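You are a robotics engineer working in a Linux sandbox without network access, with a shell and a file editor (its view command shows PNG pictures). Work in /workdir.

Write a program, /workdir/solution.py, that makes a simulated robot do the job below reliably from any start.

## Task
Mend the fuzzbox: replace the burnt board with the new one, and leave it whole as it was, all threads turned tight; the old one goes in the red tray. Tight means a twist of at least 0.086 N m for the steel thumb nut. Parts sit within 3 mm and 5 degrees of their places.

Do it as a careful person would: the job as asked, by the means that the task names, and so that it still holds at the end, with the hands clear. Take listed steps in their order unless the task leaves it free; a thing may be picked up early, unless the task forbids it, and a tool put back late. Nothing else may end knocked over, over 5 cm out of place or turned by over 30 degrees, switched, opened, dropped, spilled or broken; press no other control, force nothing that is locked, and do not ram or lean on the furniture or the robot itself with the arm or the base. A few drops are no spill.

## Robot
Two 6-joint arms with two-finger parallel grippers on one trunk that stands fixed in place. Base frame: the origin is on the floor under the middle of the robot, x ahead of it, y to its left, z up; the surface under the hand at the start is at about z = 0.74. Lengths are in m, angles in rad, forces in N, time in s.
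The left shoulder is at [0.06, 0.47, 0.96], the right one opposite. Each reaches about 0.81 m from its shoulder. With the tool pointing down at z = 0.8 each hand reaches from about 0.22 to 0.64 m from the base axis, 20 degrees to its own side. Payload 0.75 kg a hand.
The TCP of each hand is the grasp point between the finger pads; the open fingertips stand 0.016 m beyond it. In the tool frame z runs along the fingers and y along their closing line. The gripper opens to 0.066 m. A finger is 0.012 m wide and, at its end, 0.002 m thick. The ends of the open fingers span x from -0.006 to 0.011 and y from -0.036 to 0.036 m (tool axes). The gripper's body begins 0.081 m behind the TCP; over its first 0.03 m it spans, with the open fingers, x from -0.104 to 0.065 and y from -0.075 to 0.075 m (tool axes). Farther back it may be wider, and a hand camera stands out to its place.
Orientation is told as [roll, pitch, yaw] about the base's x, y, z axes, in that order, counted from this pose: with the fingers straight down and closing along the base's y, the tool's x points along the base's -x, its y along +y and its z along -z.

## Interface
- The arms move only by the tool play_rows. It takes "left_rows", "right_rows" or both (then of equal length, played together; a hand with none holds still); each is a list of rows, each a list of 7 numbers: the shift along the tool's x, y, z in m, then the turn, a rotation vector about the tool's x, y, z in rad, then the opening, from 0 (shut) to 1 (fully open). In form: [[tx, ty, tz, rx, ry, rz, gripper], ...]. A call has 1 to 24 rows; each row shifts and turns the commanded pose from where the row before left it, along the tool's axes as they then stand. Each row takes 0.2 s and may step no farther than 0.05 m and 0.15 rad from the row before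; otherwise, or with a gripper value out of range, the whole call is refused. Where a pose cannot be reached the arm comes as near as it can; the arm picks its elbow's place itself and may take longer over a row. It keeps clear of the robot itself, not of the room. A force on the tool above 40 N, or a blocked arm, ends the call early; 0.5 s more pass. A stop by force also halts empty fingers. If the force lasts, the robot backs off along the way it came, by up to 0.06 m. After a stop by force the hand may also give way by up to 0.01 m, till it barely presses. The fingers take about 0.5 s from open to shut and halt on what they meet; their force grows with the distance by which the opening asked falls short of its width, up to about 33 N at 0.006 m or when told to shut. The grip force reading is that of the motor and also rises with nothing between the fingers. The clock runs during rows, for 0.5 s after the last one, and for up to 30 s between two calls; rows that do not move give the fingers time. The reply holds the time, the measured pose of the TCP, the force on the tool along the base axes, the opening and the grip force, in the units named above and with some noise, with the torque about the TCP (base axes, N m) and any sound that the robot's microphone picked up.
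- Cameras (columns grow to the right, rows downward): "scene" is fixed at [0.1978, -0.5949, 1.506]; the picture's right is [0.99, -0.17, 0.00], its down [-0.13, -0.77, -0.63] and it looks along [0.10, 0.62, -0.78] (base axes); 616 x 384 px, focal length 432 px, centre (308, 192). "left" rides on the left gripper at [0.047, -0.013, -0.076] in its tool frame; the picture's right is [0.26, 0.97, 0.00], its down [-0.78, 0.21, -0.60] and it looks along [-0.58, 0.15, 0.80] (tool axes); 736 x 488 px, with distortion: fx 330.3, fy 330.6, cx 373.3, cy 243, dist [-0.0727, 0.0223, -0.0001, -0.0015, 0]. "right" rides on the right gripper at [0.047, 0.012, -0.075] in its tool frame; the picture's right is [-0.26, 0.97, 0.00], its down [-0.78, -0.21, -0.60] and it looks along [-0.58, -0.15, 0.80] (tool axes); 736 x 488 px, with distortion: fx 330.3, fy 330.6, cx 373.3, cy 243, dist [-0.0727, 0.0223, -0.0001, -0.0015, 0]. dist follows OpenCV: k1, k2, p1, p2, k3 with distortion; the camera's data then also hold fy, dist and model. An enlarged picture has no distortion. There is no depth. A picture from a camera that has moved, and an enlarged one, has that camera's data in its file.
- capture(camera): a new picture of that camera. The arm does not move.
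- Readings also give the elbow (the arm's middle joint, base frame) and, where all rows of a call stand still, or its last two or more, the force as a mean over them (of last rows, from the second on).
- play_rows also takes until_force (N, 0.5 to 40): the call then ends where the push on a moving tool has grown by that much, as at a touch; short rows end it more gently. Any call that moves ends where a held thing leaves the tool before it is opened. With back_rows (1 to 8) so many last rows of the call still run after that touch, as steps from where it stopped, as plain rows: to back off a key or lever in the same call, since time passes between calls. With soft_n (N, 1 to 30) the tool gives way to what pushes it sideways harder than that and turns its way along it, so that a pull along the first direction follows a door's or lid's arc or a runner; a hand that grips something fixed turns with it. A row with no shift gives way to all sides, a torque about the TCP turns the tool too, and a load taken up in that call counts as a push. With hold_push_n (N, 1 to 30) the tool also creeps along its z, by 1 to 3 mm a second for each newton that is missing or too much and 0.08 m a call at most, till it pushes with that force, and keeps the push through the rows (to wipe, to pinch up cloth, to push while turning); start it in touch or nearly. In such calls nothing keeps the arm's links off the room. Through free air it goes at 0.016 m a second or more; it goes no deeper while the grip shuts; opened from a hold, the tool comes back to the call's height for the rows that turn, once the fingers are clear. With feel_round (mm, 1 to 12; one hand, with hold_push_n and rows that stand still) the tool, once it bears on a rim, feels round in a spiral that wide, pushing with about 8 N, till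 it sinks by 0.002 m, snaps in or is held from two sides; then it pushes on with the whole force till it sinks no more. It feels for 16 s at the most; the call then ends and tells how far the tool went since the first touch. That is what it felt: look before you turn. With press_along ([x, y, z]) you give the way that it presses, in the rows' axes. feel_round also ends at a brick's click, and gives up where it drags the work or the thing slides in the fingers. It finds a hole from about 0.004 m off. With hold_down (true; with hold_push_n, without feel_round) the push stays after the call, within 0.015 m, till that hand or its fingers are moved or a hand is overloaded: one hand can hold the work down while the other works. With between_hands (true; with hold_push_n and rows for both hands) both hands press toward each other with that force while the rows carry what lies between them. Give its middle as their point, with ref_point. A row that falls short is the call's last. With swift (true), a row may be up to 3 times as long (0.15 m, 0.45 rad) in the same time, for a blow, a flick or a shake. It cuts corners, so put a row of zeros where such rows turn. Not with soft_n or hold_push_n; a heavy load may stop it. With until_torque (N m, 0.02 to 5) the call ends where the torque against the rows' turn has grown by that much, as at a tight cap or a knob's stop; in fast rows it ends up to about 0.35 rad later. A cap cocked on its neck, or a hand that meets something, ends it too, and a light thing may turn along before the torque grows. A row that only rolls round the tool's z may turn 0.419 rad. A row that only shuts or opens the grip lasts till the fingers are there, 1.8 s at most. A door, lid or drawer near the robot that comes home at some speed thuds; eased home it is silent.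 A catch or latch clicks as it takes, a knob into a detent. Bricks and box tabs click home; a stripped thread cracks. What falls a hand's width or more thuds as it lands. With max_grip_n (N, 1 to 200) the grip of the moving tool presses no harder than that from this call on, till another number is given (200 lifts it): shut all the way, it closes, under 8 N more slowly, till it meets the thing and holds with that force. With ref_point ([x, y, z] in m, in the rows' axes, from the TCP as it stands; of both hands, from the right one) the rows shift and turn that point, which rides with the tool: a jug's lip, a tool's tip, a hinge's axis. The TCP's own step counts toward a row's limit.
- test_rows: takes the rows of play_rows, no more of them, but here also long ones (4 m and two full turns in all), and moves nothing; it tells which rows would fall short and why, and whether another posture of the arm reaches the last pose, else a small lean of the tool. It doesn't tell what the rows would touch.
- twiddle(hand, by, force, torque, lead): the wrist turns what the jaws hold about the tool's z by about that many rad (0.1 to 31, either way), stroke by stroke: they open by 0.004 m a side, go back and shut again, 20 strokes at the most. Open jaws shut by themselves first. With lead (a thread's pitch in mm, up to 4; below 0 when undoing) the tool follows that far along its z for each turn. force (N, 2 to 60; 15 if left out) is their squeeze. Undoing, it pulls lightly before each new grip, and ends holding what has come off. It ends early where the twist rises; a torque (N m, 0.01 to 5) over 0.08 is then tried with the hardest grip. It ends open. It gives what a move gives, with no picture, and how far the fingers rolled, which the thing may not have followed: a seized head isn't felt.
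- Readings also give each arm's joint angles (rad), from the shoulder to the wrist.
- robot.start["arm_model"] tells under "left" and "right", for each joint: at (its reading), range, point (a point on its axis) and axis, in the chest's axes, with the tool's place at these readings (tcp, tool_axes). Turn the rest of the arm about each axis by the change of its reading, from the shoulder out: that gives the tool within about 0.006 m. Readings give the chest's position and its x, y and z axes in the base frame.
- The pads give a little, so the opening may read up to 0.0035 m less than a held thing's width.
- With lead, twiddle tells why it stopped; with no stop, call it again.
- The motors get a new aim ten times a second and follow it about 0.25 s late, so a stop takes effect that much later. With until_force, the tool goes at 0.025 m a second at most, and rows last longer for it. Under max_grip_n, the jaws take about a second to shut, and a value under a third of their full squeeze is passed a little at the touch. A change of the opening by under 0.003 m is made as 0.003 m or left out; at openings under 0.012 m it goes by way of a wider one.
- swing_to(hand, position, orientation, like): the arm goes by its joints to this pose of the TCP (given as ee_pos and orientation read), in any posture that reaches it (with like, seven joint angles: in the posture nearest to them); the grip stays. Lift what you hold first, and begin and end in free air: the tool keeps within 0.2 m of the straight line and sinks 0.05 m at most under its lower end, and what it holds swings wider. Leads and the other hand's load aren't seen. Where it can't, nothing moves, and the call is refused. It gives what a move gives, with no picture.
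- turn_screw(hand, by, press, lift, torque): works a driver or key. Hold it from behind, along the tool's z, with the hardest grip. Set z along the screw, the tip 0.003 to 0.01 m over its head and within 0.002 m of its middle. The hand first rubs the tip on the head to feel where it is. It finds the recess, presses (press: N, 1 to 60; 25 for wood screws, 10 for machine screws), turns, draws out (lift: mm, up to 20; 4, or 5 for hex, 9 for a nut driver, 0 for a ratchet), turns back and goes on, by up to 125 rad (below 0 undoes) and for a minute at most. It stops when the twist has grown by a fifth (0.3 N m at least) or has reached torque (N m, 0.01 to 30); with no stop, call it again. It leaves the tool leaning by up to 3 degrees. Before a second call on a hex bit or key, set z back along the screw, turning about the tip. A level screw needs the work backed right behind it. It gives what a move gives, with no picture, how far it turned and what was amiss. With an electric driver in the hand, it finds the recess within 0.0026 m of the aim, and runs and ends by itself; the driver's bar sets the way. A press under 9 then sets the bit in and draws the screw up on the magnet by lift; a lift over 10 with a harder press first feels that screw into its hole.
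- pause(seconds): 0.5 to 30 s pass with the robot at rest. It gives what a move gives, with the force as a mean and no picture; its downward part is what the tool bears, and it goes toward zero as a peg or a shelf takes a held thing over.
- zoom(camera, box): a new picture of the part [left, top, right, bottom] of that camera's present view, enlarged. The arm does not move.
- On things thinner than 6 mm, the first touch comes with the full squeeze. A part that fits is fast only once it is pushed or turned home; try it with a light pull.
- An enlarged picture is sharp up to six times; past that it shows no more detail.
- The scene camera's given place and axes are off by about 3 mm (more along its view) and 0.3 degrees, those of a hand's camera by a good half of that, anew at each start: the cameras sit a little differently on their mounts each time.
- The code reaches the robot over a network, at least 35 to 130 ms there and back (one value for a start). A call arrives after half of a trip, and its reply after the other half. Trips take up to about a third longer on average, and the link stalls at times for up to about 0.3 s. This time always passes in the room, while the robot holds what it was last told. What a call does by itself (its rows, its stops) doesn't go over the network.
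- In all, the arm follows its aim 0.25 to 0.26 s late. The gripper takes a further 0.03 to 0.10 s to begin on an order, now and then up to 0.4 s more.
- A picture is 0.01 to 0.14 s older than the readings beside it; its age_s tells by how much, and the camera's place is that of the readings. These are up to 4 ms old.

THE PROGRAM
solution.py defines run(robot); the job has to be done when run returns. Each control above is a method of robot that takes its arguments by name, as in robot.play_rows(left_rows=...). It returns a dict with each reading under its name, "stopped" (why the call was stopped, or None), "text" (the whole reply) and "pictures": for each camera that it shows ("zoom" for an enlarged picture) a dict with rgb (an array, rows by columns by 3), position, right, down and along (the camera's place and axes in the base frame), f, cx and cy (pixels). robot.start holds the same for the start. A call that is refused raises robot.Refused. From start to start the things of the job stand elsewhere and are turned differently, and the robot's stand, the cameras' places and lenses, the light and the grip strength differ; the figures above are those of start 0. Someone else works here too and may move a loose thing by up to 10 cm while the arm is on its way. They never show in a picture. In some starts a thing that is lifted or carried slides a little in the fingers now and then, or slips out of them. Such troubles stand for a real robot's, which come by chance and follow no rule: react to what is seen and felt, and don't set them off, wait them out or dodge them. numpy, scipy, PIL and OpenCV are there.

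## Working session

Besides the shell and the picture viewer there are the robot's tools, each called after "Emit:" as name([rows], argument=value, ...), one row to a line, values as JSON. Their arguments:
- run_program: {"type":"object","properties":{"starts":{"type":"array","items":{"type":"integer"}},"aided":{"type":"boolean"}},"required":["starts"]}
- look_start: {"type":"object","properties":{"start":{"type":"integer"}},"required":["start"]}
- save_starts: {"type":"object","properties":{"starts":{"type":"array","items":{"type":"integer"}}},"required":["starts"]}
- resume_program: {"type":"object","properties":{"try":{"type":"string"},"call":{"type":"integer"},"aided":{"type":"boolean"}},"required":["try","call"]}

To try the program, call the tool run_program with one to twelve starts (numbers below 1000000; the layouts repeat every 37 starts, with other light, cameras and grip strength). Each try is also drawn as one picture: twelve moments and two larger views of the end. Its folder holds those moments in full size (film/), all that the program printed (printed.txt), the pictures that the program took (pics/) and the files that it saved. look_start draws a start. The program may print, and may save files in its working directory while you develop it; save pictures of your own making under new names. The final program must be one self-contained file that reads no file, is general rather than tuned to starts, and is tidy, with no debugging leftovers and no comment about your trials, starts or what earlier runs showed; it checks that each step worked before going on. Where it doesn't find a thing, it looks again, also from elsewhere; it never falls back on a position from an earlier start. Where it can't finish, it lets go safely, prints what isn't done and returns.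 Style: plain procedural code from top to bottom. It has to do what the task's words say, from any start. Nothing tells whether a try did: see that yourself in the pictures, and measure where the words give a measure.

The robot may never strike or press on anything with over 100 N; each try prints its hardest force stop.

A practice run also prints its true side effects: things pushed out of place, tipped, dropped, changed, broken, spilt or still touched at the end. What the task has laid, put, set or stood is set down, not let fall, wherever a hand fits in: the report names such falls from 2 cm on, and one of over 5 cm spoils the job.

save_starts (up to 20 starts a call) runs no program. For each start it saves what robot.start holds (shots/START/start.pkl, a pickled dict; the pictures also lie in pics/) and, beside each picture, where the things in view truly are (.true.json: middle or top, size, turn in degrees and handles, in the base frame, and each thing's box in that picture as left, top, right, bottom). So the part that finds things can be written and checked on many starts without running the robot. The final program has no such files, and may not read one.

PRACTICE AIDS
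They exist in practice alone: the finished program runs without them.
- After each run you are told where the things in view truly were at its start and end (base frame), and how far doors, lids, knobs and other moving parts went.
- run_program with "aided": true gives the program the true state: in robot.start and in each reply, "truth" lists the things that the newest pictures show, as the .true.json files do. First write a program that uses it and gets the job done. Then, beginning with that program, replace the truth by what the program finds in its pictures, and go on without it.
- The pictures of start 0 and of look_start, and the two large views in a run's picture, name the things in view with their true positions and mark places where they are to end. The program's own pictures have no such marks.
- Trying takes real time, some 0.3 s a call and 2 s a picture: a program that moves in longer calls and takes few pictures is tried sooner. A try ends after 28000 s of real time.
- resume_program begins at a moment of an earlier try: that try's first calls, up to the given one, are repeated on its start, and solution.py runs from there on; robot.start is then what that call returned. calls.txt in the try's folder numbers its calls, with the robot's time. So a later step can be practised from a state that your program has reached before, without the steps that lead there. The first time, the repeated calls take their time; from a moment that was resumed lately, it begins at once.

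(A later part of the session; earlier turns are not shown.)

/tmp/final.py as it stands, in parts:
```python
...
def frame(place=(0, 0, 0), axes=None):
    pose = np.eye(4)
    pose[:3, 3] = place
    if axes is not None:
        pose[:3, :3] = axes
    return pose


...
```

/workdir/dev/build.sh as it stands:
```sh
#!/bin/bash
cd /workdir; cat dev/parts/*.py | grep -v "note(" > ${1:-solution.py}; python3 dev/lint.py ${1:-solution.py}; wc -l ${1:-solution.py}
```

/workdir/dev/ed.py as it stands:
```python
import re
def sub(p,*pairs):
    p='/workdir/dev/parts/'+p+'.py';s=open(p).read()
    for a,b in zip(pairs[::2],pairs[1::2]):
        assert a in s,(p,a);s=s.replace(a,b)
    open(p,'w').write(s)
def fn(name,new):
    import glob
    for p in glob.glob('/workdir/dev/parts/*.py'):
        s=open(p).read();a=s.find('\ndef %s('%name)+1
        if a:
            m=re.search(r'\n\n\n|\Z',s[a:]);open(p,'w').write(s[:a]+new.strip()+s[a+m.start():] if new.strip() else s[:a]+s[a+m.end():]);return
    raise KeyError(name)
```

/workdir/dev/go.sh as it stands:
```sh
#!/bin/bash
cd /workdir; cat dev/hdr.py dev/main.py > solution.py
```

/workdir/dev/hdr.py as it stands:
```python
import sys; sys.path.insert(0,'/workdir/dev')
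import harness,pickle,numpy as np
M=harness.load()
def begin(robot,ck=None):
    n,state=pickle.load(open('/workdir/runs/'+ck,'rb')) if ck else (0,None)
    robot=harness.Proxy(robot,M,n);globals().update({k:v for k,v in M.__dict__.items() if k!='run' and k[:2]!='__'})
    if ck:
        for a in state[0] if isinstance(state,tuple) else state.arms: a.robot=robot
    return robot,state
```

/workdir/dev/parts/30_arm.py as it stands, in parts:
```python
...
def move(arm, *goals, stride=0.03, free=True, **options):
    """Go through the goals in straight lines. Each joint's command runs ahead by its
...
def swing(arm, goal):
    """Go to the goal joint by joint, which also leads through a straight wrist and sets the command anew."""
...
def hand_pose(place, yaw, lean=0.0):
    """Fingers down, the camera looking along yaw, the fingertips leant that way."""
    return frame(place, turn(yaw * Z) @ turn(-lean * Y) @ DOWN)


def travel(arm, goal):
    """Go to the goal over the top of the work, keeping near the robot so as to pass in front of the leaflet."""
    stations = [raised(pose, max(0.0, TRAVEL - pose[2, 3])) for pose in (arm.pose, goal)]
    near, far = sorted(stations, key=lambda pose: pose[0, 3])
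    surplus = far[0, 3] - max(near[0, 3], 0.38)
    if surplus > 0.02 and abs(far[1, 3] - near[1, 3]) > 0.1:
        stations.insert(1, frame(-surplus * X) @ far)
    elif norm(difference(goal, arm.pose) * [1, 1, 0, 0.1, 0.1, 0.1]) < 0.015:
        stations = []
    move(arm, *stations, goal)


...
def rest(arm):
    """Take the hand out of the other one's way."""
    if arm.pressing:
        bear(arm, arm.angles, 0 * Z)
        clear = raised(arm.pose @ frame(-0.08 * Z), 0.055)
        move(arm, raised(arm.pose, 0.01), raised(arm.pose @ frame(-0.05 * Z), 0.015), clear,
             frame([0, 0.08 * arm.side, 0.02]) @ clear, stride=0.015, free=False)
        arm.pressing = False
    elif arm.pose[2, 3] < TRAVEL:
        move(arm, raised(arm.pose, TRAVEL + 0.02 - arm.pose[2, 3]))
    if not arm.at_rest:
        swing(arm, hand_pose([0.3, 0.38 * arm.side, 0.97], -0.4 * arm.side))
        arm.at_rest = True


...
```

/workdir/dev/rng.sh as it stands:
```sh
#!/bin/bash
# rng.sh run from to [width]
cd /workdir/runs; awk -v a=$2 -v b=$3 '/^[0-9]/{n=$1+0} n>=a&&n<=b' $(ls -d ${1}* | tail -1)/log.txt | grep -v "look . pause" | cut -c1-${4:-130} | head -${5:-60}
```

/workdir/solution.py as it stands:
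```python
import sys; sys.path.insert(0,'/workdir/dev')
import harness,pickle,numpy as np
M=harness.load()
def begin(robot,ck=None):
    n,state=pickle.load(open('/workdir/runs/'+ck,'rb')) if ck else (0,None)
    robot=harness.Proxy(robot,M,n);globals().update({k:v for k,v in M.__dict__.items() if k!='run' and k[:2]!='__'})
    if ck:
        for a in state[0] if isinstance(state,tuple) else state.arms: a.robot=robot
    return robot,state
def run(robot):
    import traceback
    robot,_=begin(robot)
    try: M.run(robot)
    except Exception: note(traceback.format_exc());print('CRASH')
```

```bash
cd /workdir/dev; cat parts/20_shapes.py parts/40_vis.py
```

```text
# ---------------------------------------------------------------- shapes
# A shape lists its solids from front to back, each as (points, cue, traits...). The cue tells how the
# logarithms of red, green and blue step up across the outline, going in; a solid without one only hides
# what follows. Of a "top" solid only the upper edge counts, and what follows a "hollow" one lies inside it.

CUES = {"pink": (1, -2, 1), "green": (-1, 2, -1), "warm": (1.5, 0, -1.5), "red": (1.5, -1.5, 0),
        "pale": (-2, 1, 1.5), "dark": (-0.4, -0.4, -0.4), "sooty": (-2.5, 2, 0), "black": (-1.5, 0.3, 0.3),
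        "any": (0, 0, 0)}

# The box's frame lies in the middle of the cover's top face, y toward the knobs.
STUDS = [(-0.057, -0.014), (0.057, -0.014)]
SHAFTS = [(-0.024, 0.038), (0.024, 0.038)]
SWITCH = (0.0, -0.030)

BUTTON = [(prism(circle(0.0063, *SWITCH), 0.023), "green"), (prism(circle(0.009, *SWITCH), 0, 0.023), None)]
CLOSED = BUTTON + [(np.vstack([prism(oblong(0.145, 0.12), 0), prism(oblong(0.143, 0.118), -0.04)]), "pink", "top")]
COVER = BUTTON + [(prism(oblong(0.145, 0.12), -0.003, 0), "pink")]
PINS = [(prism(circle(0.0035, *at), -0.035, 0.014), None) for at in STUDS + SHAFTS]
FLOOR = prism(oblong(0.1342, 0.1091, 0.003), -0.0352)
CASE = PINS + [(prism(circle(0.0085, *at), -0.035, -0.011), None) for at in SHAFTS] + [
    (prism(oblong(0.1452, 0.12, 0.006), -0.04, -0.0041), "pink", "top", "hollow"), (FLOOR, None, "hollow"),
    (prism(oblong(0.139, 0.1145, 0.003), -0.0025), "green", "hollow"), (FLOOR, "green")]
NUT = [(prism(circle(0.0106), 0.0125), "pale", "hollow"), (prism(circle(0.0028), 0.013), "dark")]
KNOB = [(prism(circle(0.0088), 0.016), "pale"), (prism(circle(0.0097), 0.0006, 0.0147), "any")]
FITTED_NUT = [(prism(circle(0.0106), 0.0125), "green"), (prism(circle(0.011), 0, 0.013), None)]
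STUD_TIP = [(np.vstack([prism(circle(0.0018), 0.0125), prism(circle(0.0023), 0, 0.01)]), "green")]
SHAFT_TIP = [(prism(circle(0.002), 0.0147), "green")]
FITTED_KNOB = [(prism(circle(0.0097), 0.0006, 0.0147), "green")]
TRAY = [(prism(oblong(0.14, 0.11, 0.0075), 0.003, 0.0225), "warm", "top")]

HANDLE = prism(oblong(0.0196, 0.0156), 0.0096, 0.0242)
PLATE = prism(oblong(0.0759, 0.0459), 0.008, 0.0096)
CAPACITORS = [(prism(circle(0.004, 0.028, y), 0.0096, 0.018), None) for y in (-0.012, 0.012)]
RESISTORS = [(prism(oblong(0.009, 0.003, 0.001, -0.028, y), 0.0116), "red") for y in (-0.015, -0.005, 0.005, 0.015)]
NEW_BOARD = [(HANDLE, "warm")] + CAPACITORS + RESISTORS + [(PLATE, "green")]
BURNT_BOARD = [(HANDLE, None)] + CAPACITORS + [(PLATE, "sooty")]

# One finger with a margin, as two solids; y counts from its pad.
FINGER = [np.array([(0.009, -0.001, 0.019), (-0.0035, -0.001, 0.019), (0.009, 0.003, 0.019), (-0.014, -0.001, -0.06),
                    (0.025, -0.001, -0.06), (0.025, 0.036, -0.06), (-0.014, 0.036, -0.06)]),
          np.array([(0.021, 0.014, -0.028), (0.021, 0.03, -0.028), (0.028, 0.05, -0.045), (-0.02, 0.03, -0.03),
                    (-0.02, 0.05, -0.06), (0.028, 0.0, -0.06), (0.028, 0.05, -0.06)])]

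# The ends of the two open fingers, exactly.
FINGER_END = np.vstack([prism(oblong(0.0098, 0.0018, 0, 0.0034, 0.0009), 0.0166),
                        prism(oblong(0.0182, 0.0097, 0, 0.0035, 0.00485), -0.0034)])
FINGER_ROOT = prism(oblong(0.0202, 0.0117, 0, 0.0035, 0.00485), -0.02, -0.0024)
FINGERTIPS = [((solid + SPAN / 2 * Y) * [1, side, 1], cue)
              for side in (1, -1) for solid, cue in ((FINGER_ROOT, None), (FINGER_END, "black"))]


def shifted(shape, pose):
    return [(carry(pose, solid), *facts) for solid, *facts in shape]


# ---------------------------------------------------------------- things

def new_thing(name, shape, size, level_z=TABLE, **facts):
    """size is the thing's length and width, level_z the height of its frame when it stands on the table."""
    return SimpleNamespace(name=name, shape=shape, size=size, level_z=level_z, round=size[0] == size[1],
                           pose=None, spot=None, fitted=False, **facts)


def new_part(name, shape, size, seat, pinch, width, depth, fitted_shape=(), pin=(), level_z=TABLE):
    """seat is the part's place in the box's frame and depth how far above it the part begins to go in.
    It is gripped at pinch, in its own frame, and the opening then reads width."""
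    part = new_thing(name, shape, size, level_z, seat=frame(seat), pinch=np.array(pinch), width=width, depth=depth,
                     fitted_shape=fitted_shape, pin=shifted(pin, frame([*seat[:2], 0])), in_hand=None, rise=0.0)
    part.fitted = True
    return part


def new_job(robot):
    job = SimpleNamespace(
        robot=robot, arms=[new_arm(robot, "left"), new_arm(robot, "right")],
        box=new_thing("the fuzzbox", None, (0.151, 0.12), DECK),
        tray=new_thing("the red tray", TRAY, (0.14, 0.11)),
        knobs=[new_part(f"the {side} knob", KNOB, (0.02, 0.02), (*at, 0.002), (0, 0, 0.009), 0.018, 0.013,
                        FITTED_KNOB, SHAFT_TIP)
               for side, at in zip(("left", "right"), SHAFTS)],
        nuts=[new_part(f"the {side} nut", NUT, (0.022, 0.022), (*at, 0), (0, 0, 0.0095), 0.02, 0.0084,
                       FITTED_NUT, STUD_TIP)
              for side, at in zip(("left", "right"), STUDS)],
        cover=new_part("the cover", COVER, (0.145, 0.12), (0, 0, 0), (*SWITCH, 0.014), 0.012, 0.017,
                       level_z=TABLE + 0.003),
        burnt=new_part("the burnt board", BURNT_BOARD, (0.076, 0.046), (0, -0.02, -0.036), (0, 0, 0.019), 0.015, 0.008),
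        spare=new_part("the new board", NEW_BOARD, (0.076, 0.046), (0, -0.02, -0.036), (0, 0, 0.019), 0.015, 0.008))
    job.things = [job.box, job.tray, *job.knobs, *job.nuts, job.cover, job.burnt, job.spare]
    job.arms[0].other, job.arms[1].other = job.arms[::-1]
    set_fitted(job, job.spare, False)
    return job


def set_fitted(job, part, fitted):
    if fitted and not part.fitted:
        part.spot = None
    part.fitted = fitted
    on_top = [solid for small in job.nuts + job.knobs if small.fitted
              for solid in shifted(small.fitted_shape, small.seat)]
    job.box.shape = on_top + CLOSED if job.cover.fitted else CASE


def pose_of(job, thing):
    return job.box.pose @ thing.seat if thing.fitted else thing.pose


# ---------------------------------------------------------------- pictures

def make_view(picture, pose):
    lens = np.array([[picture["f"], 0, picture["cx"]], [0, picture.get("fy", picture["f"]), picture["cy"]], [0, 0, 1]])
    rgb = np.asarray(picture["rgb"], np.float32)
    if "dist" in picture:
        rgb = cv2.undistort(rgb, lens, np.asarray(picture["dist"], float))
    return {"rgb": cv2.GaussianBlur(rgb, (0, 0), 0.8), "lens": lens, "pose": pose,
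            "free": np.ones(rgb.shape[:2], np.uint8)}


def blank_out(view, points):
    ring = cv2.convexHull(np.clip(project(view, points), -3e4, 3e4).round().astype(np.int32))
    cv2.fillConvexPoly(view["free"], ring, 0)


def look(arm):
    """A picture from the hand's camera once the arm has settled, with the fingers marked as in the way."""
    take_readings(arm, arm.robot.pause(seconds=0.5))
    picture = arm.robot.capture(camera=arm.name)["pictures"][arm.name]
    arm.angles = angles_at(arm, camera_pose(picture) @ inv(arm.mount), arm.angles)
    arm.pose = true_pose(arm, arm.angles, arm.fix)
    view = make_view(picture, true_camera(arm, arm.angles, arm.fix))
    for solid in FINGER:
        for side in (1, -1):
            blank_out(view, carry(arm.pose, (solid + arm.width / 2 * Y) * [1, side, 1]))
    return view


def project(view, points):
    rays = carry(inv(view["pose"]), points) @ view["lens"].T
    return rays[..., :2] / np.maximum(rays[..., 2:], 0.005)


def sample(image, pixels):
    grid = np.clip(pixels, -9, 9999).astype(np.float32).reshape(len(pixels), -1, 2)
    return cv2.remap(image, grid, None, cv2.INTER_LINEAR).reshape(pixels.shape[:-1] + image.shape[2:])


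def contrast(inner, outer, cues):
    step = np.log((inner + 12) / (outer + 12))
    plain = 2 * np.abs(step.mean(-1)) + 3 * norm(step - step.mean(-1, keepdims=True), axis=-1)
    return np.where(cues.any(-1), (step * cues).sum(-1), plain)


def outline(view, shape, pose):
    """Points of the shape that lie on its visible outlines, with outward normals in the picture and cues."""
    free, found = view["free"].copy(), []
    for solid, cue, *traits in shape:
        pixels = project(view, carry(pose, solid))
        ring = cv2.convexHull(pixels.astype(np.float32), returnPoints=False)[:, 0]
        if cue:
            after = np.roll(ring, -1)
            sides = pixels[after] - pixels[ring]
            lengths = norm(sides, axis=1) + 1e-9
            spans = np.minimum(lengths, 500)
            ends = np.cumsum(spans)
            count = max(12, int(ends[-1] / 5), min(32, int(ends[-1] / 3)))
            marks = (np.arange(count) + 0.5) * ends[-1] / count
            side = np.searchsorted(ends, marks)
            share = ((ends[side] - marks) / spans[side])[:, None]
            spots = solid[ring[side]] * share + solid[after[side]] * (1 - share)
            outward = sides[side, ::-1] * [1, -1] / lengths[side, None]
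            near = project(view, carry(pose, spots))[:, None] + outward[:, None] * [[-3], [0], [3]]
            seen = sample(free, near).all(1)
            if "top" in traits:
                seen &= spots[:, 2] > solid[:, 2].max() - 0.002
            found.append((spots[seen], outward[seen], np.tile(CUES[cue], (seen.sum(), 1))))
        corners = np.clip(pixels[ring], -3e4, 3e4).round().astype(np.int32)
        if "hollow" in traits:
            free &= cv2.polylines(cv2.fillConvexPoly(np.zeros_like(free), corners, 1), [corners], True, 1, 9)
        else:
            cv2.fillConvexPoly(free, corners, 0)
    return [np.vstack(column) for column in zip(*found)]


def find_edges(view, pixels, normals, cues, reach):
    """How far along each normal the likeliest edge lies, and how much to trust it."""
    steps = np.arange(-reach - 2, reach + 2.1, 0.5)
    spots = pixels[:, None] + normals[:, None] * steps[:, None]
    along = normals[:, None, ::-1] * [1.5, -1.5]
    colours = sum(sample(view["rgb"], spots + k * along) for k in (-1, 0, 1)) / 3
    free = sample(view["free"], spots + along * 2) & sample(view["free"], spots - along * 2)
    strength = contrast(colours[:, :-8], colours[:, 8:], cues[:, None]) * free[:, :-8] * free[:, 8:]
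    slope = norm(colours[:, 6:-2] - colours[:, 2:-6], axis=-1)
    peak = (slope[:, 1:-1] >= slope[:, :-2]) & (slope[:, 1:-1] > slope[:, 2:])
    offsets = steps[5:-5]
    merit = peak * np.tanh(strength[:, 1:-1] / 0.6) * np.exp(-0.7 * (offsets / reach) ** 2)
    best, rows = merit.argmax(1), np.arange(len(pixels))
    before, at, after = (slope[rows, best + k] for k in range(3))
    shift = offsets[best] + np.clip(0.25 * (after - before) / np.maximum(2 * at - before - after, 1e-6), -0.25, 0.25)
    return shift, np.clip((merit[rows, best] - 0.12) / 0.3, 0, 1)


def fit(view, shape, guess, slack, reaches=(12, 8, 5, 3, 3)):
    """Move the shape onto the picture's edges, held near the guess by slack (its likely
    error in shift and turn). Gives the pose and the share of the outline that lies on edges."""
    pose, stiffness = guess, np.diag(1 / np.square(slack))
    for reach in reaches:
        points, normals, cues = outline(view, shape, pose)
        if len(points) < 10:
            return pose, 0.0
        pixels = project(view, carry(pose, points))
        shift, trust = find_edges(view, pixels, normals, cues, reach)
        edges = pixels + normals * shift[:, None]
        for scale in (0.5, 0.3, 0.2):
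            placed = carry(pose, points)
            pixels = project(view, placed)
            miss = ((edges - pixels) * normals).sum(1)
            pull = np.stack([((project(view, placed + 1e-5 * axis) - pixels) * normals).sum(1) / 1e-5
                             for axis in (X, Y, Z)], 1)
            rates = np.hstack([pull, np.cross(placed - pose[:3, 3], pull)])
            weight = trust / (1 + (miss / (reach * scale)) ** 2) ** 2 / (reach / 3) ** 2
            pose = nudge(pose, np.linalg.solve(rates.T @ (rates * weight[:, None]) + stiffness,
                                               rates.T @ (weight * miss) - stiffness @ difference(pose, guess)))
    in_glare = sample(view["rgb"], pixels[:, None] + normals[:, None] * [[-2], [2]]).min((1, 2)) > 215
    return pose, np.sum(trust * (np.abs(miss) < 1.2) * ~in_glare) / (len(miss) - 0.7 * in_glare.sum() + 5)


def sweep(view, shape, guess, span, step, yaws, count):
    """The level shifts and turns of the guess whose outlines show the most contrast."""
    ticks = np.arange(-span, span + step / 2, step)
    shifts = np.stack(np.meshgrid(ticks, ticks, [0.0], indexing="ij"), -1).reshape(-1, 3)
    margin = max(2.0, 0.8 * step * view["lens"][0, 0] / norm(guess[:3, 3] - view["pose"][:3, 3]))
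    whole = dict(view, free=np.ones((1500, 1500), np.uint8), lens=view["lens"].copy())
    whole["lens"][:2, 2] += 750 - project(view, guess[:3, 3])
    hits = []
    for yaw in yaws:
        pose = nudge(guess, np.r_[0, 0, 0, yaw * Z])
        points, normals, cues = outline(whole, shape, pose)
        keep = slice(None, None, 1 + len(points) // 100)
        pixels = project(view, carry(pose, points[keep])[:, None] + shifts)
        inner, outer = pixels - margin * normals[keep, None], pixels + margin * normals[keep, None]
        free = sample(view["free"], inner) & sample(view["free"], outer)
        gain = np.tanh(contrast(sample(view["rgb"], inner), sample(view["rgb"], outer), cues[keep, None]) / 0.5)
        score = ((gain * free).sum(0) / (0.7 * free.sum(0) + 0.3 * len(free))).astype(np.float32)
        tops = np.flatnonzero(score == cv2.dilate(score.reshape(len(ticks), -1), np.ones((5, 5))).ravel())
        hits += [(score[k], frame(shifts[k]) @ pose) for k in tops[np.argsort(-score[tops])[:count]]]
    return [pose for _, pose in sorted(hits, key=lambda hit: -hit[0])[:count]]
```

```bash
cd /workdir/dev; cat parts/50_find.py
```

```text
# ---------------------------------------------------------------- finding things

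def viewpoint(arm, place, distance, yaw, lean=0.0):
    """A pose that shows the place just beyond the fingertips, swung round it into reach."""
    pose = hand_pose(place, yaw, lean)
    sight = (TIP - 0.004) * Z - arm.mount[:3, 3]
    pose[:3, 3] -= pose[:3, :3] @ sight / norm(sight) * distance
    while stretch(arm, pose) > REACH + 0.015:
        axes = turn(heading(arm, pose[:3, 3]) * Z)
        pose = nudge(pose, np.r_[axes @ X * -0.002, axes @ Y * -0.02])
    return pose


def look_from(arm, pose):
    if not arm.held:
        arm.opening = SPAN
    travel(arm, pose)
    return look(arm)


def locate(view, shape, guesses, slack):
    return max((fit(view, shape, guess, slack) for guess in guesses), key=lambda found: found[1], default=(None, 0.0))


def glimpse(view, thing, least=0.5):
    """Whether the picture shows the thing about where it was; if so, its pose is renewed."""
    slack = [0.003, 0.003, 0.0007, 0.004, 0.004, 0.001] if thing.round else [0.003, 0.003, 0.002, 0.004, 0.004, 0.05]
    pose, support = locate(view, thing.shape, [thing.pose], slack)
    if support < 0.78:
        yaws = [0.0] if thing.round else [-0.14, -0.07, 0, 0.07, 0.14]
        guesses = sweep(view, thing.shape, thing.pose, 0.018, 0.002, yaws, 3)
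        if thing.shape is NEW_BOARD:
            guesses.append(pose @ level(0 * Z, np.pi))
        farther = locate(view, thing.shape, guesses, slack)
        if farther[1] > support + 0.08:
            pose, support = farther
    if support > least:
        thing.pose = level(pose[:3, 3], yaw_of(pose))
    return support > least


def scan(job, view, thing, span):
    """Whether the picture shows the thing anywhere within span of where it was; if so, its pose is renewed."""
    yaws = [0.0] if thing.round else np.arange(36) * np.pi / 18
    step = np.clip(thing.size[0] / 18, 0.0025, 0.006)
    others = [pose_of(job, other) for other in job.things
              if other is not thing and not (thing is job.box and other.fitted)]
    guesses = [guess for guess in sweep(view, thing.shape, thing.pose, span, step, yaws, 14)
               if all(other is None or norm((guess - other)[:2, 3]) > 0.01 + thing.size[1] / 4 for other in others)]
    slack = [0.01, 0.01, 0.002, 0.01, 0.01, 0.001] if thing.round else [0.015] * 3 + [0.08] * 3
    pose, support = locate(view, thing.shape, guesses, slack)
    if support > 0.62:
        thing.pose = level([*pose[:2, 3], thing.pose[2, 3]], yaw_of(pose))
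    return support > 0.62


def search(job, arm, thing, span=0.15):
    """Look for the thing from high up and from several sides; gives True each time that it seems to show."""
    place = thing.pose[:3, 3].copy()
    for aside, lean, shift in [(0, -0.3, (0, 0)), (0.9, -0.1, (0, 0)), (-0.7, -0.3, (0, 0)),
                               (0.5, -0.3, (-0.08, -0.08)), (0.5, -0.3, (-0.08, 0.08)), (0, 0, (0.05, 0))]:
        rest(arm.other)
        view = look_from(arm, viewpoint(arm, place + [*shift, 0], 0.22, heading(arm, place) + aside * arm.side, lean))
        thing.pose = level(place + [*shift, 0], yaw_of(thing.pose))
        if scan(job, view, thing, span):
            yield True
    thing.pose[:3, 3] = place


def inspect(arm, thing):
    """Whether a close look, from one side or another, shows the thing where it was."""
    for aside, lean in [(0, -0.25), (0.9, 0.05)]:
        place = thing.pose[:3, 3]
        distance = max(0.075, DECK + 0.055 - place[2])
        view = look_from(arm, viewpoint(arm, place, distance, heading(arm, place) + aside * arm.side, lean))
        if glimpse(view, thing):
            return True
    return False


def find(job, arm, thing):
    rest(arm.other)
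    require(inspect(arm, thing) or any(inspect(arm, thing) for _ in search(job, arm, thing)),
            thing.name + " was not found")


def bare_table(arm, cells):
    """Which cells of the table on the arm's side show plain wood."""
    bare = np.zeros(cells.shape[:2], np.uint8)
    for place, yaw in [((0.34, 0.44), 0.1), ((0.3, 0.12), -0.2), ((0.4, 0.3), -1.4)]:
        view = look_from(arm, hand_pose([place[0], place[1] * arm.side, 1.0], yaw * arm.side, -0.35))
        shades = np.log(cv2.GaussianBlur(view["rgb"], (0, 0), 1.5) + 12)
        smooth = cv2.morphologyEx(shades, cv2.MORPH_GRADIENT, np.ones((7, 7))).max(-1) < 0.16
        hues = -np.diff(shades, axis=-1)
        seen = sample(view["free"], project(view, cells))
        seen_hues = sample(hues, project(view, cells))[seen > 0]
        wood = np.median(seen_hues[seen_hues[:, 1] >= np.median(seen_hues[:, 1])], axis=0)
        wooden = (np.abs(hues - wood) < [0.2, 0.6 * wood[1]]).all(-1) | (view["rgb"].min(-1) > 205)
        bare |= seen & sample((smooth & wooden).astype(np.uint8), project(view, cells))
    return bare


def choose_spot(job, arm, part):
    """Whether there is a free place for the part on the arm's side of the table; if so, it is kept for it."""
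    rest(arm.other)
    cells = np.stack(np.meshgrid(np.arange(0.1, 0.7, 0.004), np.arange(-0.72, 0.72, 0.004), TABLE, indexing="ij"), -1)
    cells = cells[:, :, 0]
    if arm.held is not job.cover:  # which would hide the table
        arm.bare = bare_table(arm, cells)
    bare = arm.bare * np.ones(cells.shape[:2], np.uint8)
    for other in job.things:
        for pose in (None if other.fitted else other.pose, other.spot):
            if pose is not None and (other is not part or arm.held):
                bare[(np.abs(carry(inv(pose), cells)[..., :2]) < np.array(other.size) / 2 + 0.006).all(-1)] = 0
    room = cv2.distanceTransform(np.pad(bare, 1), cv2.DIST_L2, 5)[1:-1, 1:-1] * 0.004

    # Wood counts as table if it is near the things that stand there and no edge lies between.
    box = job.box.pose[:3, 3]
    standing = np.array([thing.pose[:2, 3] for thing in (job.box, job.tray, job.spare)])
    beyond = np.maximum(standing.min(0) - cells[..., :2], cells[..., :2] - standing.max(0)).max(-1)
    patches = cv2.connectedComponents((room > 0.009).astype(np.uint8))[1]
    away = norm(cells[..., :2] - arm.points[1][:2], axis=-1)
    allowed = ((beyond < 0.2) & np.isin(patches, patches[beyond < 0.05]) & (away > 0.24) & (away < REACH - 0.04)
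               & (cells[..., 0] > NEAREST + norm(part.pinch[:2]))
               & (norm(cells - box, axis=-1) > 0.14 + part.size[1] / 2))
    detour = norm(cells - [box[0] - 0.06, box[1] + 0.2 * arm.side, TABLE], axis=-1)

    best, part.spot = -np.inf, None
    plan = np.stack(np.meshgrid(*[np.linspace(-0.5, 0.5, 11) * max(side, 0.04) for side in part.size], 0), -1)
    for yaw in -np.pi / 2 + arm.side * np.array([0] if part.round else [0, 0.5, 1, 1.57, -0.5]):
        offsets = (carry(level(0 * Z, yaw), plan.reshape(-1, 3))[:, :2] / 0.004).round().astype(int)
        margin = np.min([np.roll(room, -offset, (0, 1)) for offset in offsets], axis=0)
        merit = np.where(allowed & (margin > 0.009), np.minimum(margin, 0.035) - 0.08 * detour, -np.inf)
        if merit.max() > best + 0.001:
            best, part.spot = merit.max(), level([*cells.reshape(-1, 3)[merit.argmax(), :2], part.level_z], yaw)
    note('spot', part.name, best, None if part.spot is None else part.spot[:3, 3], picture=(bare, allowed, part))
    return part.spot is not None


# ---------------------------------------------------------------- calibration

def solve_fix(arm, sightings, box, box_slack):
    """The arm's errors, and the box's place, that best explain how its camera saw the box and the fingertips."""
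    spread = np.r_[0.012, 0.008, 0.008, 0.06, 0.06, 0.1, 0.008, 0.004, 0.003, [0.0013] * 3, [0.002] * 3,
                   box_slack * np.array([1, 1, 5])]

    def placed(values):
        return level(box[:3, 3] + [*values[15:17], 0], yaw_of(box) + values[17])

    def misses(scaled):
        values = scaled * spread
        rows = [difference(true_camera(arm, angles, values[:15]) @ seen, placed(values)) for angles, seen in sightings]
        rows = (np.array(rows) / [4e-4, 4e-4, 5e-4, 3e-3, 3e-3, 2e-3]).ravel()
        rows = np.append(rows, (carry(nudge(arm.mount, values[9:15]), arm.tips) - TIP * Z) / 3e-4)
        return np.r_[rows / (1 + (rows / 4) ** 2) ** 0.25, scaled]

    result = least_squares(misses, np.r_[arm.fix, 0, 0, 0] / spread, max_nfev=20)
    arm.fix = (result.x * spread)[:15]
    arm.pose = true_pose(arm, arm.angles, arm.fix)
    return placed(result.x * spread), np.abs(result.fun[:-len(spread)]).max()


def see_fingertips(arm, views):
    """Note where the camera sees the fingertips, which alone stay sharp in the mean of several pictures."""
    mean = dict(views[0], rgb=np.mean([view["rgb"] for view in views], axis=0),
                pose=nudge(arm.mount, arm.fix[9:]), free=np.ones_like(views[0]["free"]))
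    guesses = [frame(depth * Z) for depth in (-0.003, 0, 0.003)]
    pose, support = locate(mean, FINGERTIPS, guesses, [0.002] * 3 + [0.003] * 3)
    if support > 0.7:
        arm.tips = carry(inv(mean["pose"]) @ pose, TIP * Z)
    note('tips', support, carry(pose, TIP * Z) * 1e3)


def calibrate(arm, box, box_slack):
    """Look at the box from several sides to learn where the hand truly is. Tells whether the looks agree."""
    views, sightings, arm.opening = [], [], SPAN
    rest(arm.other)
    for aside, lean, distance in [(0, -0.2, 0.14), (-1.3, 0, 0.1), (-0.5, 0.35, 0.12), (0.1, -0.3, 0.08),
                                  (1.9, -0.2, 0.085), (1.0, 0, 0.08), (0, 0, 0.075)]:
        place = box.pose[:3, 3]
        move(arm, viewpoint(arm, place, distance, heading(arm, place) + aside * arm.side, lean))
        view = look(arm)
        views.append(view)
        guesses = sweep(view, box.shape, box.pose, 0.036 if len(sightings) < 2 else 0.012, 0.003, (-0.1, 0, 0.1), 2)
        pose, support = locate(view, box.shape, guesses, [0.015] * 3 + [0.08] * 3)
        if support > 0.45:
            sightings.append((arm.angles, inv(view["pose"]) @ pose))
            box.pose, _ = solve_fix(arm, sightings, box.pose, box_slack)
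        elif len(views) > len(sightings) + 2 or (box_slack > 0.01 and not sightings):
            return False
    see_fingertips(arm, views)
    box.pose, miss = solve_fix(arm, sightings, box.pose, box_slack)
    note('calib', arm.name, len(sightings), round(miss, 2), (arm.fix * 1e3).round(1), box.pose[:3, 3].round(4))
    return miss < 6


def calibrate_both(job):
    """Calibrate the nearer arm on the box, and then the other one on the place that the first has found."""
    first = best_arm(job, job.box.pose)
    return calibrate(first, job.box, 0.03) and calibrate(first.other, job.box, 0.0003)
```

```bash
cd /workdir/dev; cat harness.py; ./rng.sh 037_start45 90 100 230; ./rng.sh 037_start39 198 206 200; ./rng.sh 037_start39 280 290 200
```

```text
"""dev harness: builds the program from parts, logs calls and fits, checkpoints stages"""
import glob,pickle,types,os,sys,time,re,numpy as np,cv2
np.set_printoptions(suppress=True,linewidth=250,precision=4)
def load():
    M=types.ModuleType('M')
    M.note=lambda *a,**k:None
    for f in sorted(glob.glob('/workdir/dev/parts/*.py')): exec(compile(open(f).read(),f,'exec'),M.__dict__)
    return M
STD=re.compile(r'^(clock|chest|stops so far|(left|right)(_ee_pos|_mean|_orientation|_contact_force|_wrist_torque|_gripper_|_joint|_elbow| joints allow))')
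class Proxy:
    def __init__(s,robot,M,n=0):
        s.r=robot;s.start=robot.start;s.Refused=robot.Refused;s.n=n;s.f=open('log.txt','w');s.M=M;s.truth=robot.start.get('truth');s.t0=time.time()
        M.note=s.note;os.makedirs('views',exist_ok=True);s.fits=[];s.known={}
        look=M.look
        def look2(arm,*a,**k):
            v=look(arm,*a,**k);v['n']=s.n
            d={k:x for k,x in v.items() if k not in('rgb','free')};d.update(img=cv2.imencode('.png',s.rgb)[1],free=cv2.imencode('.png',v['free'])[1],tool=arm.pose,width=arm.width,hand=arm.name,pic=s.pic,who=[sys._getframe(i).f_code.co_name for i in(1,2,3)])
            pickle.dump(d,open('views/%03d.pkl'%s.n,'wb'));return v
        M.look=look2;fit=M.fit
        def fit2(view,shape,guess,*a,**k):
            o=fit(view,shape,guess,*a,**k);who=sys._getframe(1).f_code.co_name
            if who not in('locate','<genexpr>'): pickle.dump((view.get('n'),who,getattr(sys._getframe(1).f_locals.get('part'),'name',''),shape,guess,o[0],o[1]),open('locs.pkl','ab'))
            if who not in('locate','<genexpr>'): s.note('  fit',view.get('n'),who,'sup %.2f'%o[1],'d',(M.difference(o[0],guess)*[1e3,1e3,1e3,57.3,57.3,57.3]).round(1))
            return o
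        M.fit=fit2;loc=M.locate
        def loc2(view,shape,gs,*a,**k):
            o=loc(view,shape,gs,*a,**k);fr=sys._getframe(1);t=fr.f_locals.get('thing') or fr.f_locals.get('box') or fr.f_locals.get('part')
            if t is None: return o
            if o[0] is None: s.note('  locate none');return o
            pickle.dump((view.get('n'),fr.f_code.co_name,t.name,shape,t.pose,o[0],o[1]),open('locs.pkl','ab'))
            s.note('  see',view.get('n'),fr.f_code.co_name,t.name[4:],'sup %.2f'%o[1],'at',(o[0][:3,3]*1e3).round(1),'d',(M.difference(o[0],t.pose)*[1e3,1e3,1e3,57.3,57.3,57.3]).round(1));return o
        M.locate=loc2;play=M.play
        def play2(arm,commands,**o):
            fr=sys._getframe(1);d=dict(hand=arm.name,who=[sys._getframe(i).f_code.co_name for i in(1,2,3)],c0=arm.command,cmds=commands,q0=arm.angles,lead=arm.lead,sag=arm.sag,want=fr.f_locals.get('angles'),free=fr.f_locals.get('free'),held=getattr(arm.held,'name',None))
            r=play(arm,commands,**o);d.update(n=s.n,q1=arm.angles,raw=r[arm.name+'_joint angles'],w=arm.width,stop=r['stopped'],fix=arm.fix)
            pickle.dump(d,open('plays.pkl','ab'));return r
        M.play=play2;pickle.dump(dict(robot.start),open('start.pkl','wb'))
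    def note(s,*a,picture=None):
        print(*a,file=s.f,flush=True)
        if picture:
            b,al,p=picture;im=np.dstack([b*160,b*160,b*160+al*80]).astype(np.uint8).copy()
            if p.spot is not None:
                P=s.M.carry(p.spot,s.M.prism(s.M.oblong(*p.size),0));cv2.polylines(im,[cv2.convexHull(np.c_[(P[:,1]+.72)/.004,(P[:,0]-.1)/.004].astype(np.int32))],True,(0,255,0),1)
            cv2.imwrite('map_%03d.png'%s.n,im[::-1,::-1])
    def __reduce__(s): return (int,())
    def __getattr__(s,name):
        def call(**k):
            try: r=getattr(s.r,name)(**k)
            except s.Refused as e: s.n+=1;s.note(s.n,name,'REFUSED',e);raise
            s.n+=1
            if r.get('truth'):
                s.truth=r['truth']
                for t in s.truth:
                    if 'centre' in t and not any(k in t['name'] for k in('plug','lead','mat')):
                        L=s.known.setdefault(t['name'],[]);c=np.array(t['centre'])
                        if c[2]<0.775 and all(np.linalg.norm(c-o)>0.006 for o in L): L.append(c);s.note('   truth',t['name'],t['centre'],t.get('yaw'),t.get('tilt'))
            if r.get('pictures'): s.pic=dict(list(r['pictures'].values())[0]);s.rgb=np.asarray(s.pic.pop('rgb'),np.uint8)
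            h=getattr(sys._getframe(1).f_locals.get('arm'),'name','left')
            if 'clock' in r:
                fr=sys._getframe(1)
                while fr.f_code.co_name in('play','move','travel','descend','bear','grip','roll'): fr=fr.f_back
                s.note(s.n,'%.0fs'%r['clock'],fr.f_code.co_name,h[0],*([name] if name!='play_rows' else []),*['%s=%s'%(a,b) for a,b in k.items() if 'rows' not in a and a not in('hand','position','like','orientation')],(np.array(r[h+'_ee_pos'])*1e3).round(1),'F',np.round(r[h+'_contact_force']).astype(int),'Tz',r[h+'_wrist_torque'][2],'w %.1f/%.0f'%(r[h+'_gripper_width']*1e3,r[h+'_gripper_force']),*[l for l in r['text'].split('\n') if not STD.match(l)],*(['STOP'] if r['stopped'] else []))
            elif name=='test_rows': s.note(s.n,name,r['text'])
            return r
        return call
    def save(s,tag,state): pickle.dump((s.n,state),open('ck_%s.pkl'%tag,'wb'))
    def tell(s,*keys):
        for t in s.truth or []:
            if any(k in t['name'] for k in keys) and 'centre' in t: s.note('   truth',t['name'],t['centre'],t.get('size'),t.get('yaw'),t.get('tilt'))
def getview(M,run,n):
    d=pickle.load(open(f'/workdir/runs/{run}/views/{n:03d}.pkl','rb'))
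    v=M.make_view(dict(d['pic'],rgb=cv2.imdecode(d['img'],1)),d['pose']);v.update(d);v['free']=cv2.imdecode(d['free'],0);return v
def getfits(run):
    f=open('/workdir/runs/'+run+'/locs.pkl','rb');L=[]
    while True:
        try:L.append(pickle.load(f))
        except EOFError:return L
91 142s play2 l [386.   51.4 877.8] F [ 0  0 -5] Tz -0.07 w 66.0/0
92 144s swing l swing_to [306.8 378.9 972.8] F [ 5 -3  1] Tz 0.06 w 66.0/0
93 147s swing r swing_to [411.   29.7 880. ] F [-4 -9  2] Tz 0.1 w 66.0/0
94 149s play2 r [410.   30.7 829.3] F [-3 -7  4] Tz 0.09 w 0.0/21
95 150s play2 r [409.8  32.1 809.3] F [-5 -8  5] Tz 0.06 w 0.0/21
96 151s play2 r [412.4  30.7 801.7] F [-2 -6  3] Tz 0.1 w 0.0/21
97 153s play2 r [413.7  29.8 798.8] F [ -6 -12  11] Tz 0.02 w 0.0/20
98 156s play2 r [413.   30.  798.2] F [ 3  6 26] Tz -0.18 w 0.0/21
99 159s play2 l [399.9  69.8 864.5] F [  9 -10   0] Tz -0.12 w 66.0/0 stopped in row 16 (left hand): the force on the tool passed its limit at 46 N (the readings are from after the stop) (hand on the other arm); the commanded pose
TROUBLE take_off_knob the left hand was stopped: stopped in row 16 (left hand): the force on the tool passed its limit at 46 N (the readings are from after the stop) (hand on the other arm); the commanded pose is now the measured 
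100 161s swing l swing_to [306.9 378.4 973.8] F [ 6 -3  2] Tz 0.03 w 66.0/0
198 296s play2 l [414.5 -16.6 792.1] F [ 1 -1 25] Tz -0.01 w 0.0/26
199 300s play2 r [418.6 -40.3 859.2] F [-15 -14  18] Tz 1.71 w 66.0/0
  see 201 glimpse fuzzbox sup 0.86 at [405.8 -23.9 782.6] d [ 0.7  0.6 -0.5 -0.1  0.  -0.2]
202 303s play2 r [427.1 -42.5 847.5] F [-8 -7 15] Tz 1.33 w 33.0/0
203 305s play2 r [447.9 -60.1 817.4] F [-2  0  8] Tz 0.13 w 33.0/0
204 306s play2 r [447.8 -59.7 817.2] F [ 4  0 15] Tz 0.0 w 32.6/0
205 308s play2 r [447.9 -59.3 816.9] F [ 0 -3 24] Tz 0.04 w 32.4/0
206 309s play2 r [448.1 -58.2 817. ] F [-3 -8 22] Tz -0.01 w 0.0/23
TROUBLE take_off_knob the fingers missed the right knob
280 442s play2 l [414.  -11.3 824.8] F [-4  7  3] Tz -0.04 w 0.0/26
281 443s play2 l [414.3 -11.3 803.4] F [-5  6  4] Tz -0.02 w 0.0/26
282 444s play2 l [414.  -11.7 794.9] F [-4  7  5] Tz 0.0 w 0.0/26
283 446s play2 l [415.3 -14.3 791.9] F [-5  6  7] Tz -0.01 w 0.0/26
284 448s play2 l [414.8 -14.5 791.9] F [ 3 -4 26] Tz -0.1 w 0.0/26
285 452s play2 r [413.5 -39.5 868.5] F [ 1 -1  0] Tz 0.1 w 66.0/0 stopped in row 18 (right hand): the force on the tool passed its limit at 40 N (the readings are from after the stop) (hand on the oth
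TROUBLE take_off_knob the right hand was stopped: stopped in row 18 (right hand): the force on the tool passed its limit at 40 N (the readings are from after the stop) (hand on the other arm); the com
286 swing_to REFUSED it found no way there; nothing moved
TROUBLE recover it found no way there; nothing moved
287 swing_to REFUSED it found no way there; nothing moved
TROUBLE recover it found no way there; nothing moved
288 swing_to REFUSED it found no way there; nothing moved
TROUBLE recover it found no way there; nothing moved
289 swing_to REFUSED it found no way there; nothing moved
TROUBLE recover it found no way there; nothing moved
290 swing_to REFUSED it found no way there; nothing moved
TROUBLE recover it found no way there; nothing moved
```

```bash
cd /workdir/dev; cat > /tmp/e.py <<'E'
from ed import *
sub('30_arm','''    """Go to the goal over the top of the work, keeping near the robot so as to pass in front of the leaflet."""''',
'''    """Go to the goal over the top of the work; a load keeps near the robot, to pass in front of the leaflet."""''',
'''    if surplus > 0.02 and abs(''','''    if arm.held and surplus > 0.02 and abs(''',
'''    if not arm.at_rest:
        swing(arm, hand_pose([0.3''','''    if not arm.at_rest:
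        if norm((arm.pose - arm.other.pose)[:3, 3]) < 0.15:
            move(arm, frame([0, 0.08 * arm.side, 0.03]) @ arm.pose, free=False)
        swing(arm, hand_pose([0.3''')
E
PYTHONPATH=. python3 /tmp/e.py; sed -i "s/in('play','move','travel'/in('play2','play','move','travel'/" harness.py
cd ../runs; for d in 036* 037_start50; do echo $d $(grep '^[0-9]' $d/log.txt | awk '{for(i=1;i<=NF;i++) if($i=="Tz"){t=$(i+1); if(t>0.6||t<-0.6) printf "%s:%s:%s ",$1,$3,t}}' | cut -c1-200); done
```

```text
036_start37
036_start39
036_start40
036_start41
036_start42
036_start43
036_start44
036_start45
036_start46
036_start48
036_start49
036_start59
037_start50
```

```bash
cd /workdir/dev; grep -n "arm.held and surplus\|arm.other.pose)\[:3, 3\]" parts/30_arm.py; grep -c "play2','play'" harness.py; ./build.sh /tmp/final.py; ls /workdir/runs | tail -8
```

```text
199:    if arm.held and surplus > 0.02 and abs(far[1, 3] - near[1, 3]) > 0.1:
223:        if norm((arm.pose - arm.other.pose)[:3, 3]) < 0.15:
1
unused ['run']
long []
1284 /tmp/final.py
036_start49
036_start59
037_start39
037_start42
037_start45
037_start46
037_start50
037_start59
```

```bash
cd /workdir/dev; ./go.sh; cat ../solution.py | tail -5
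```

```text
def run(robot):
    import traceback
    robot,_=begin(robot)
    try: M.run(robot)
    except Exception: note(traceback.format_exc());print('CRASH')
```

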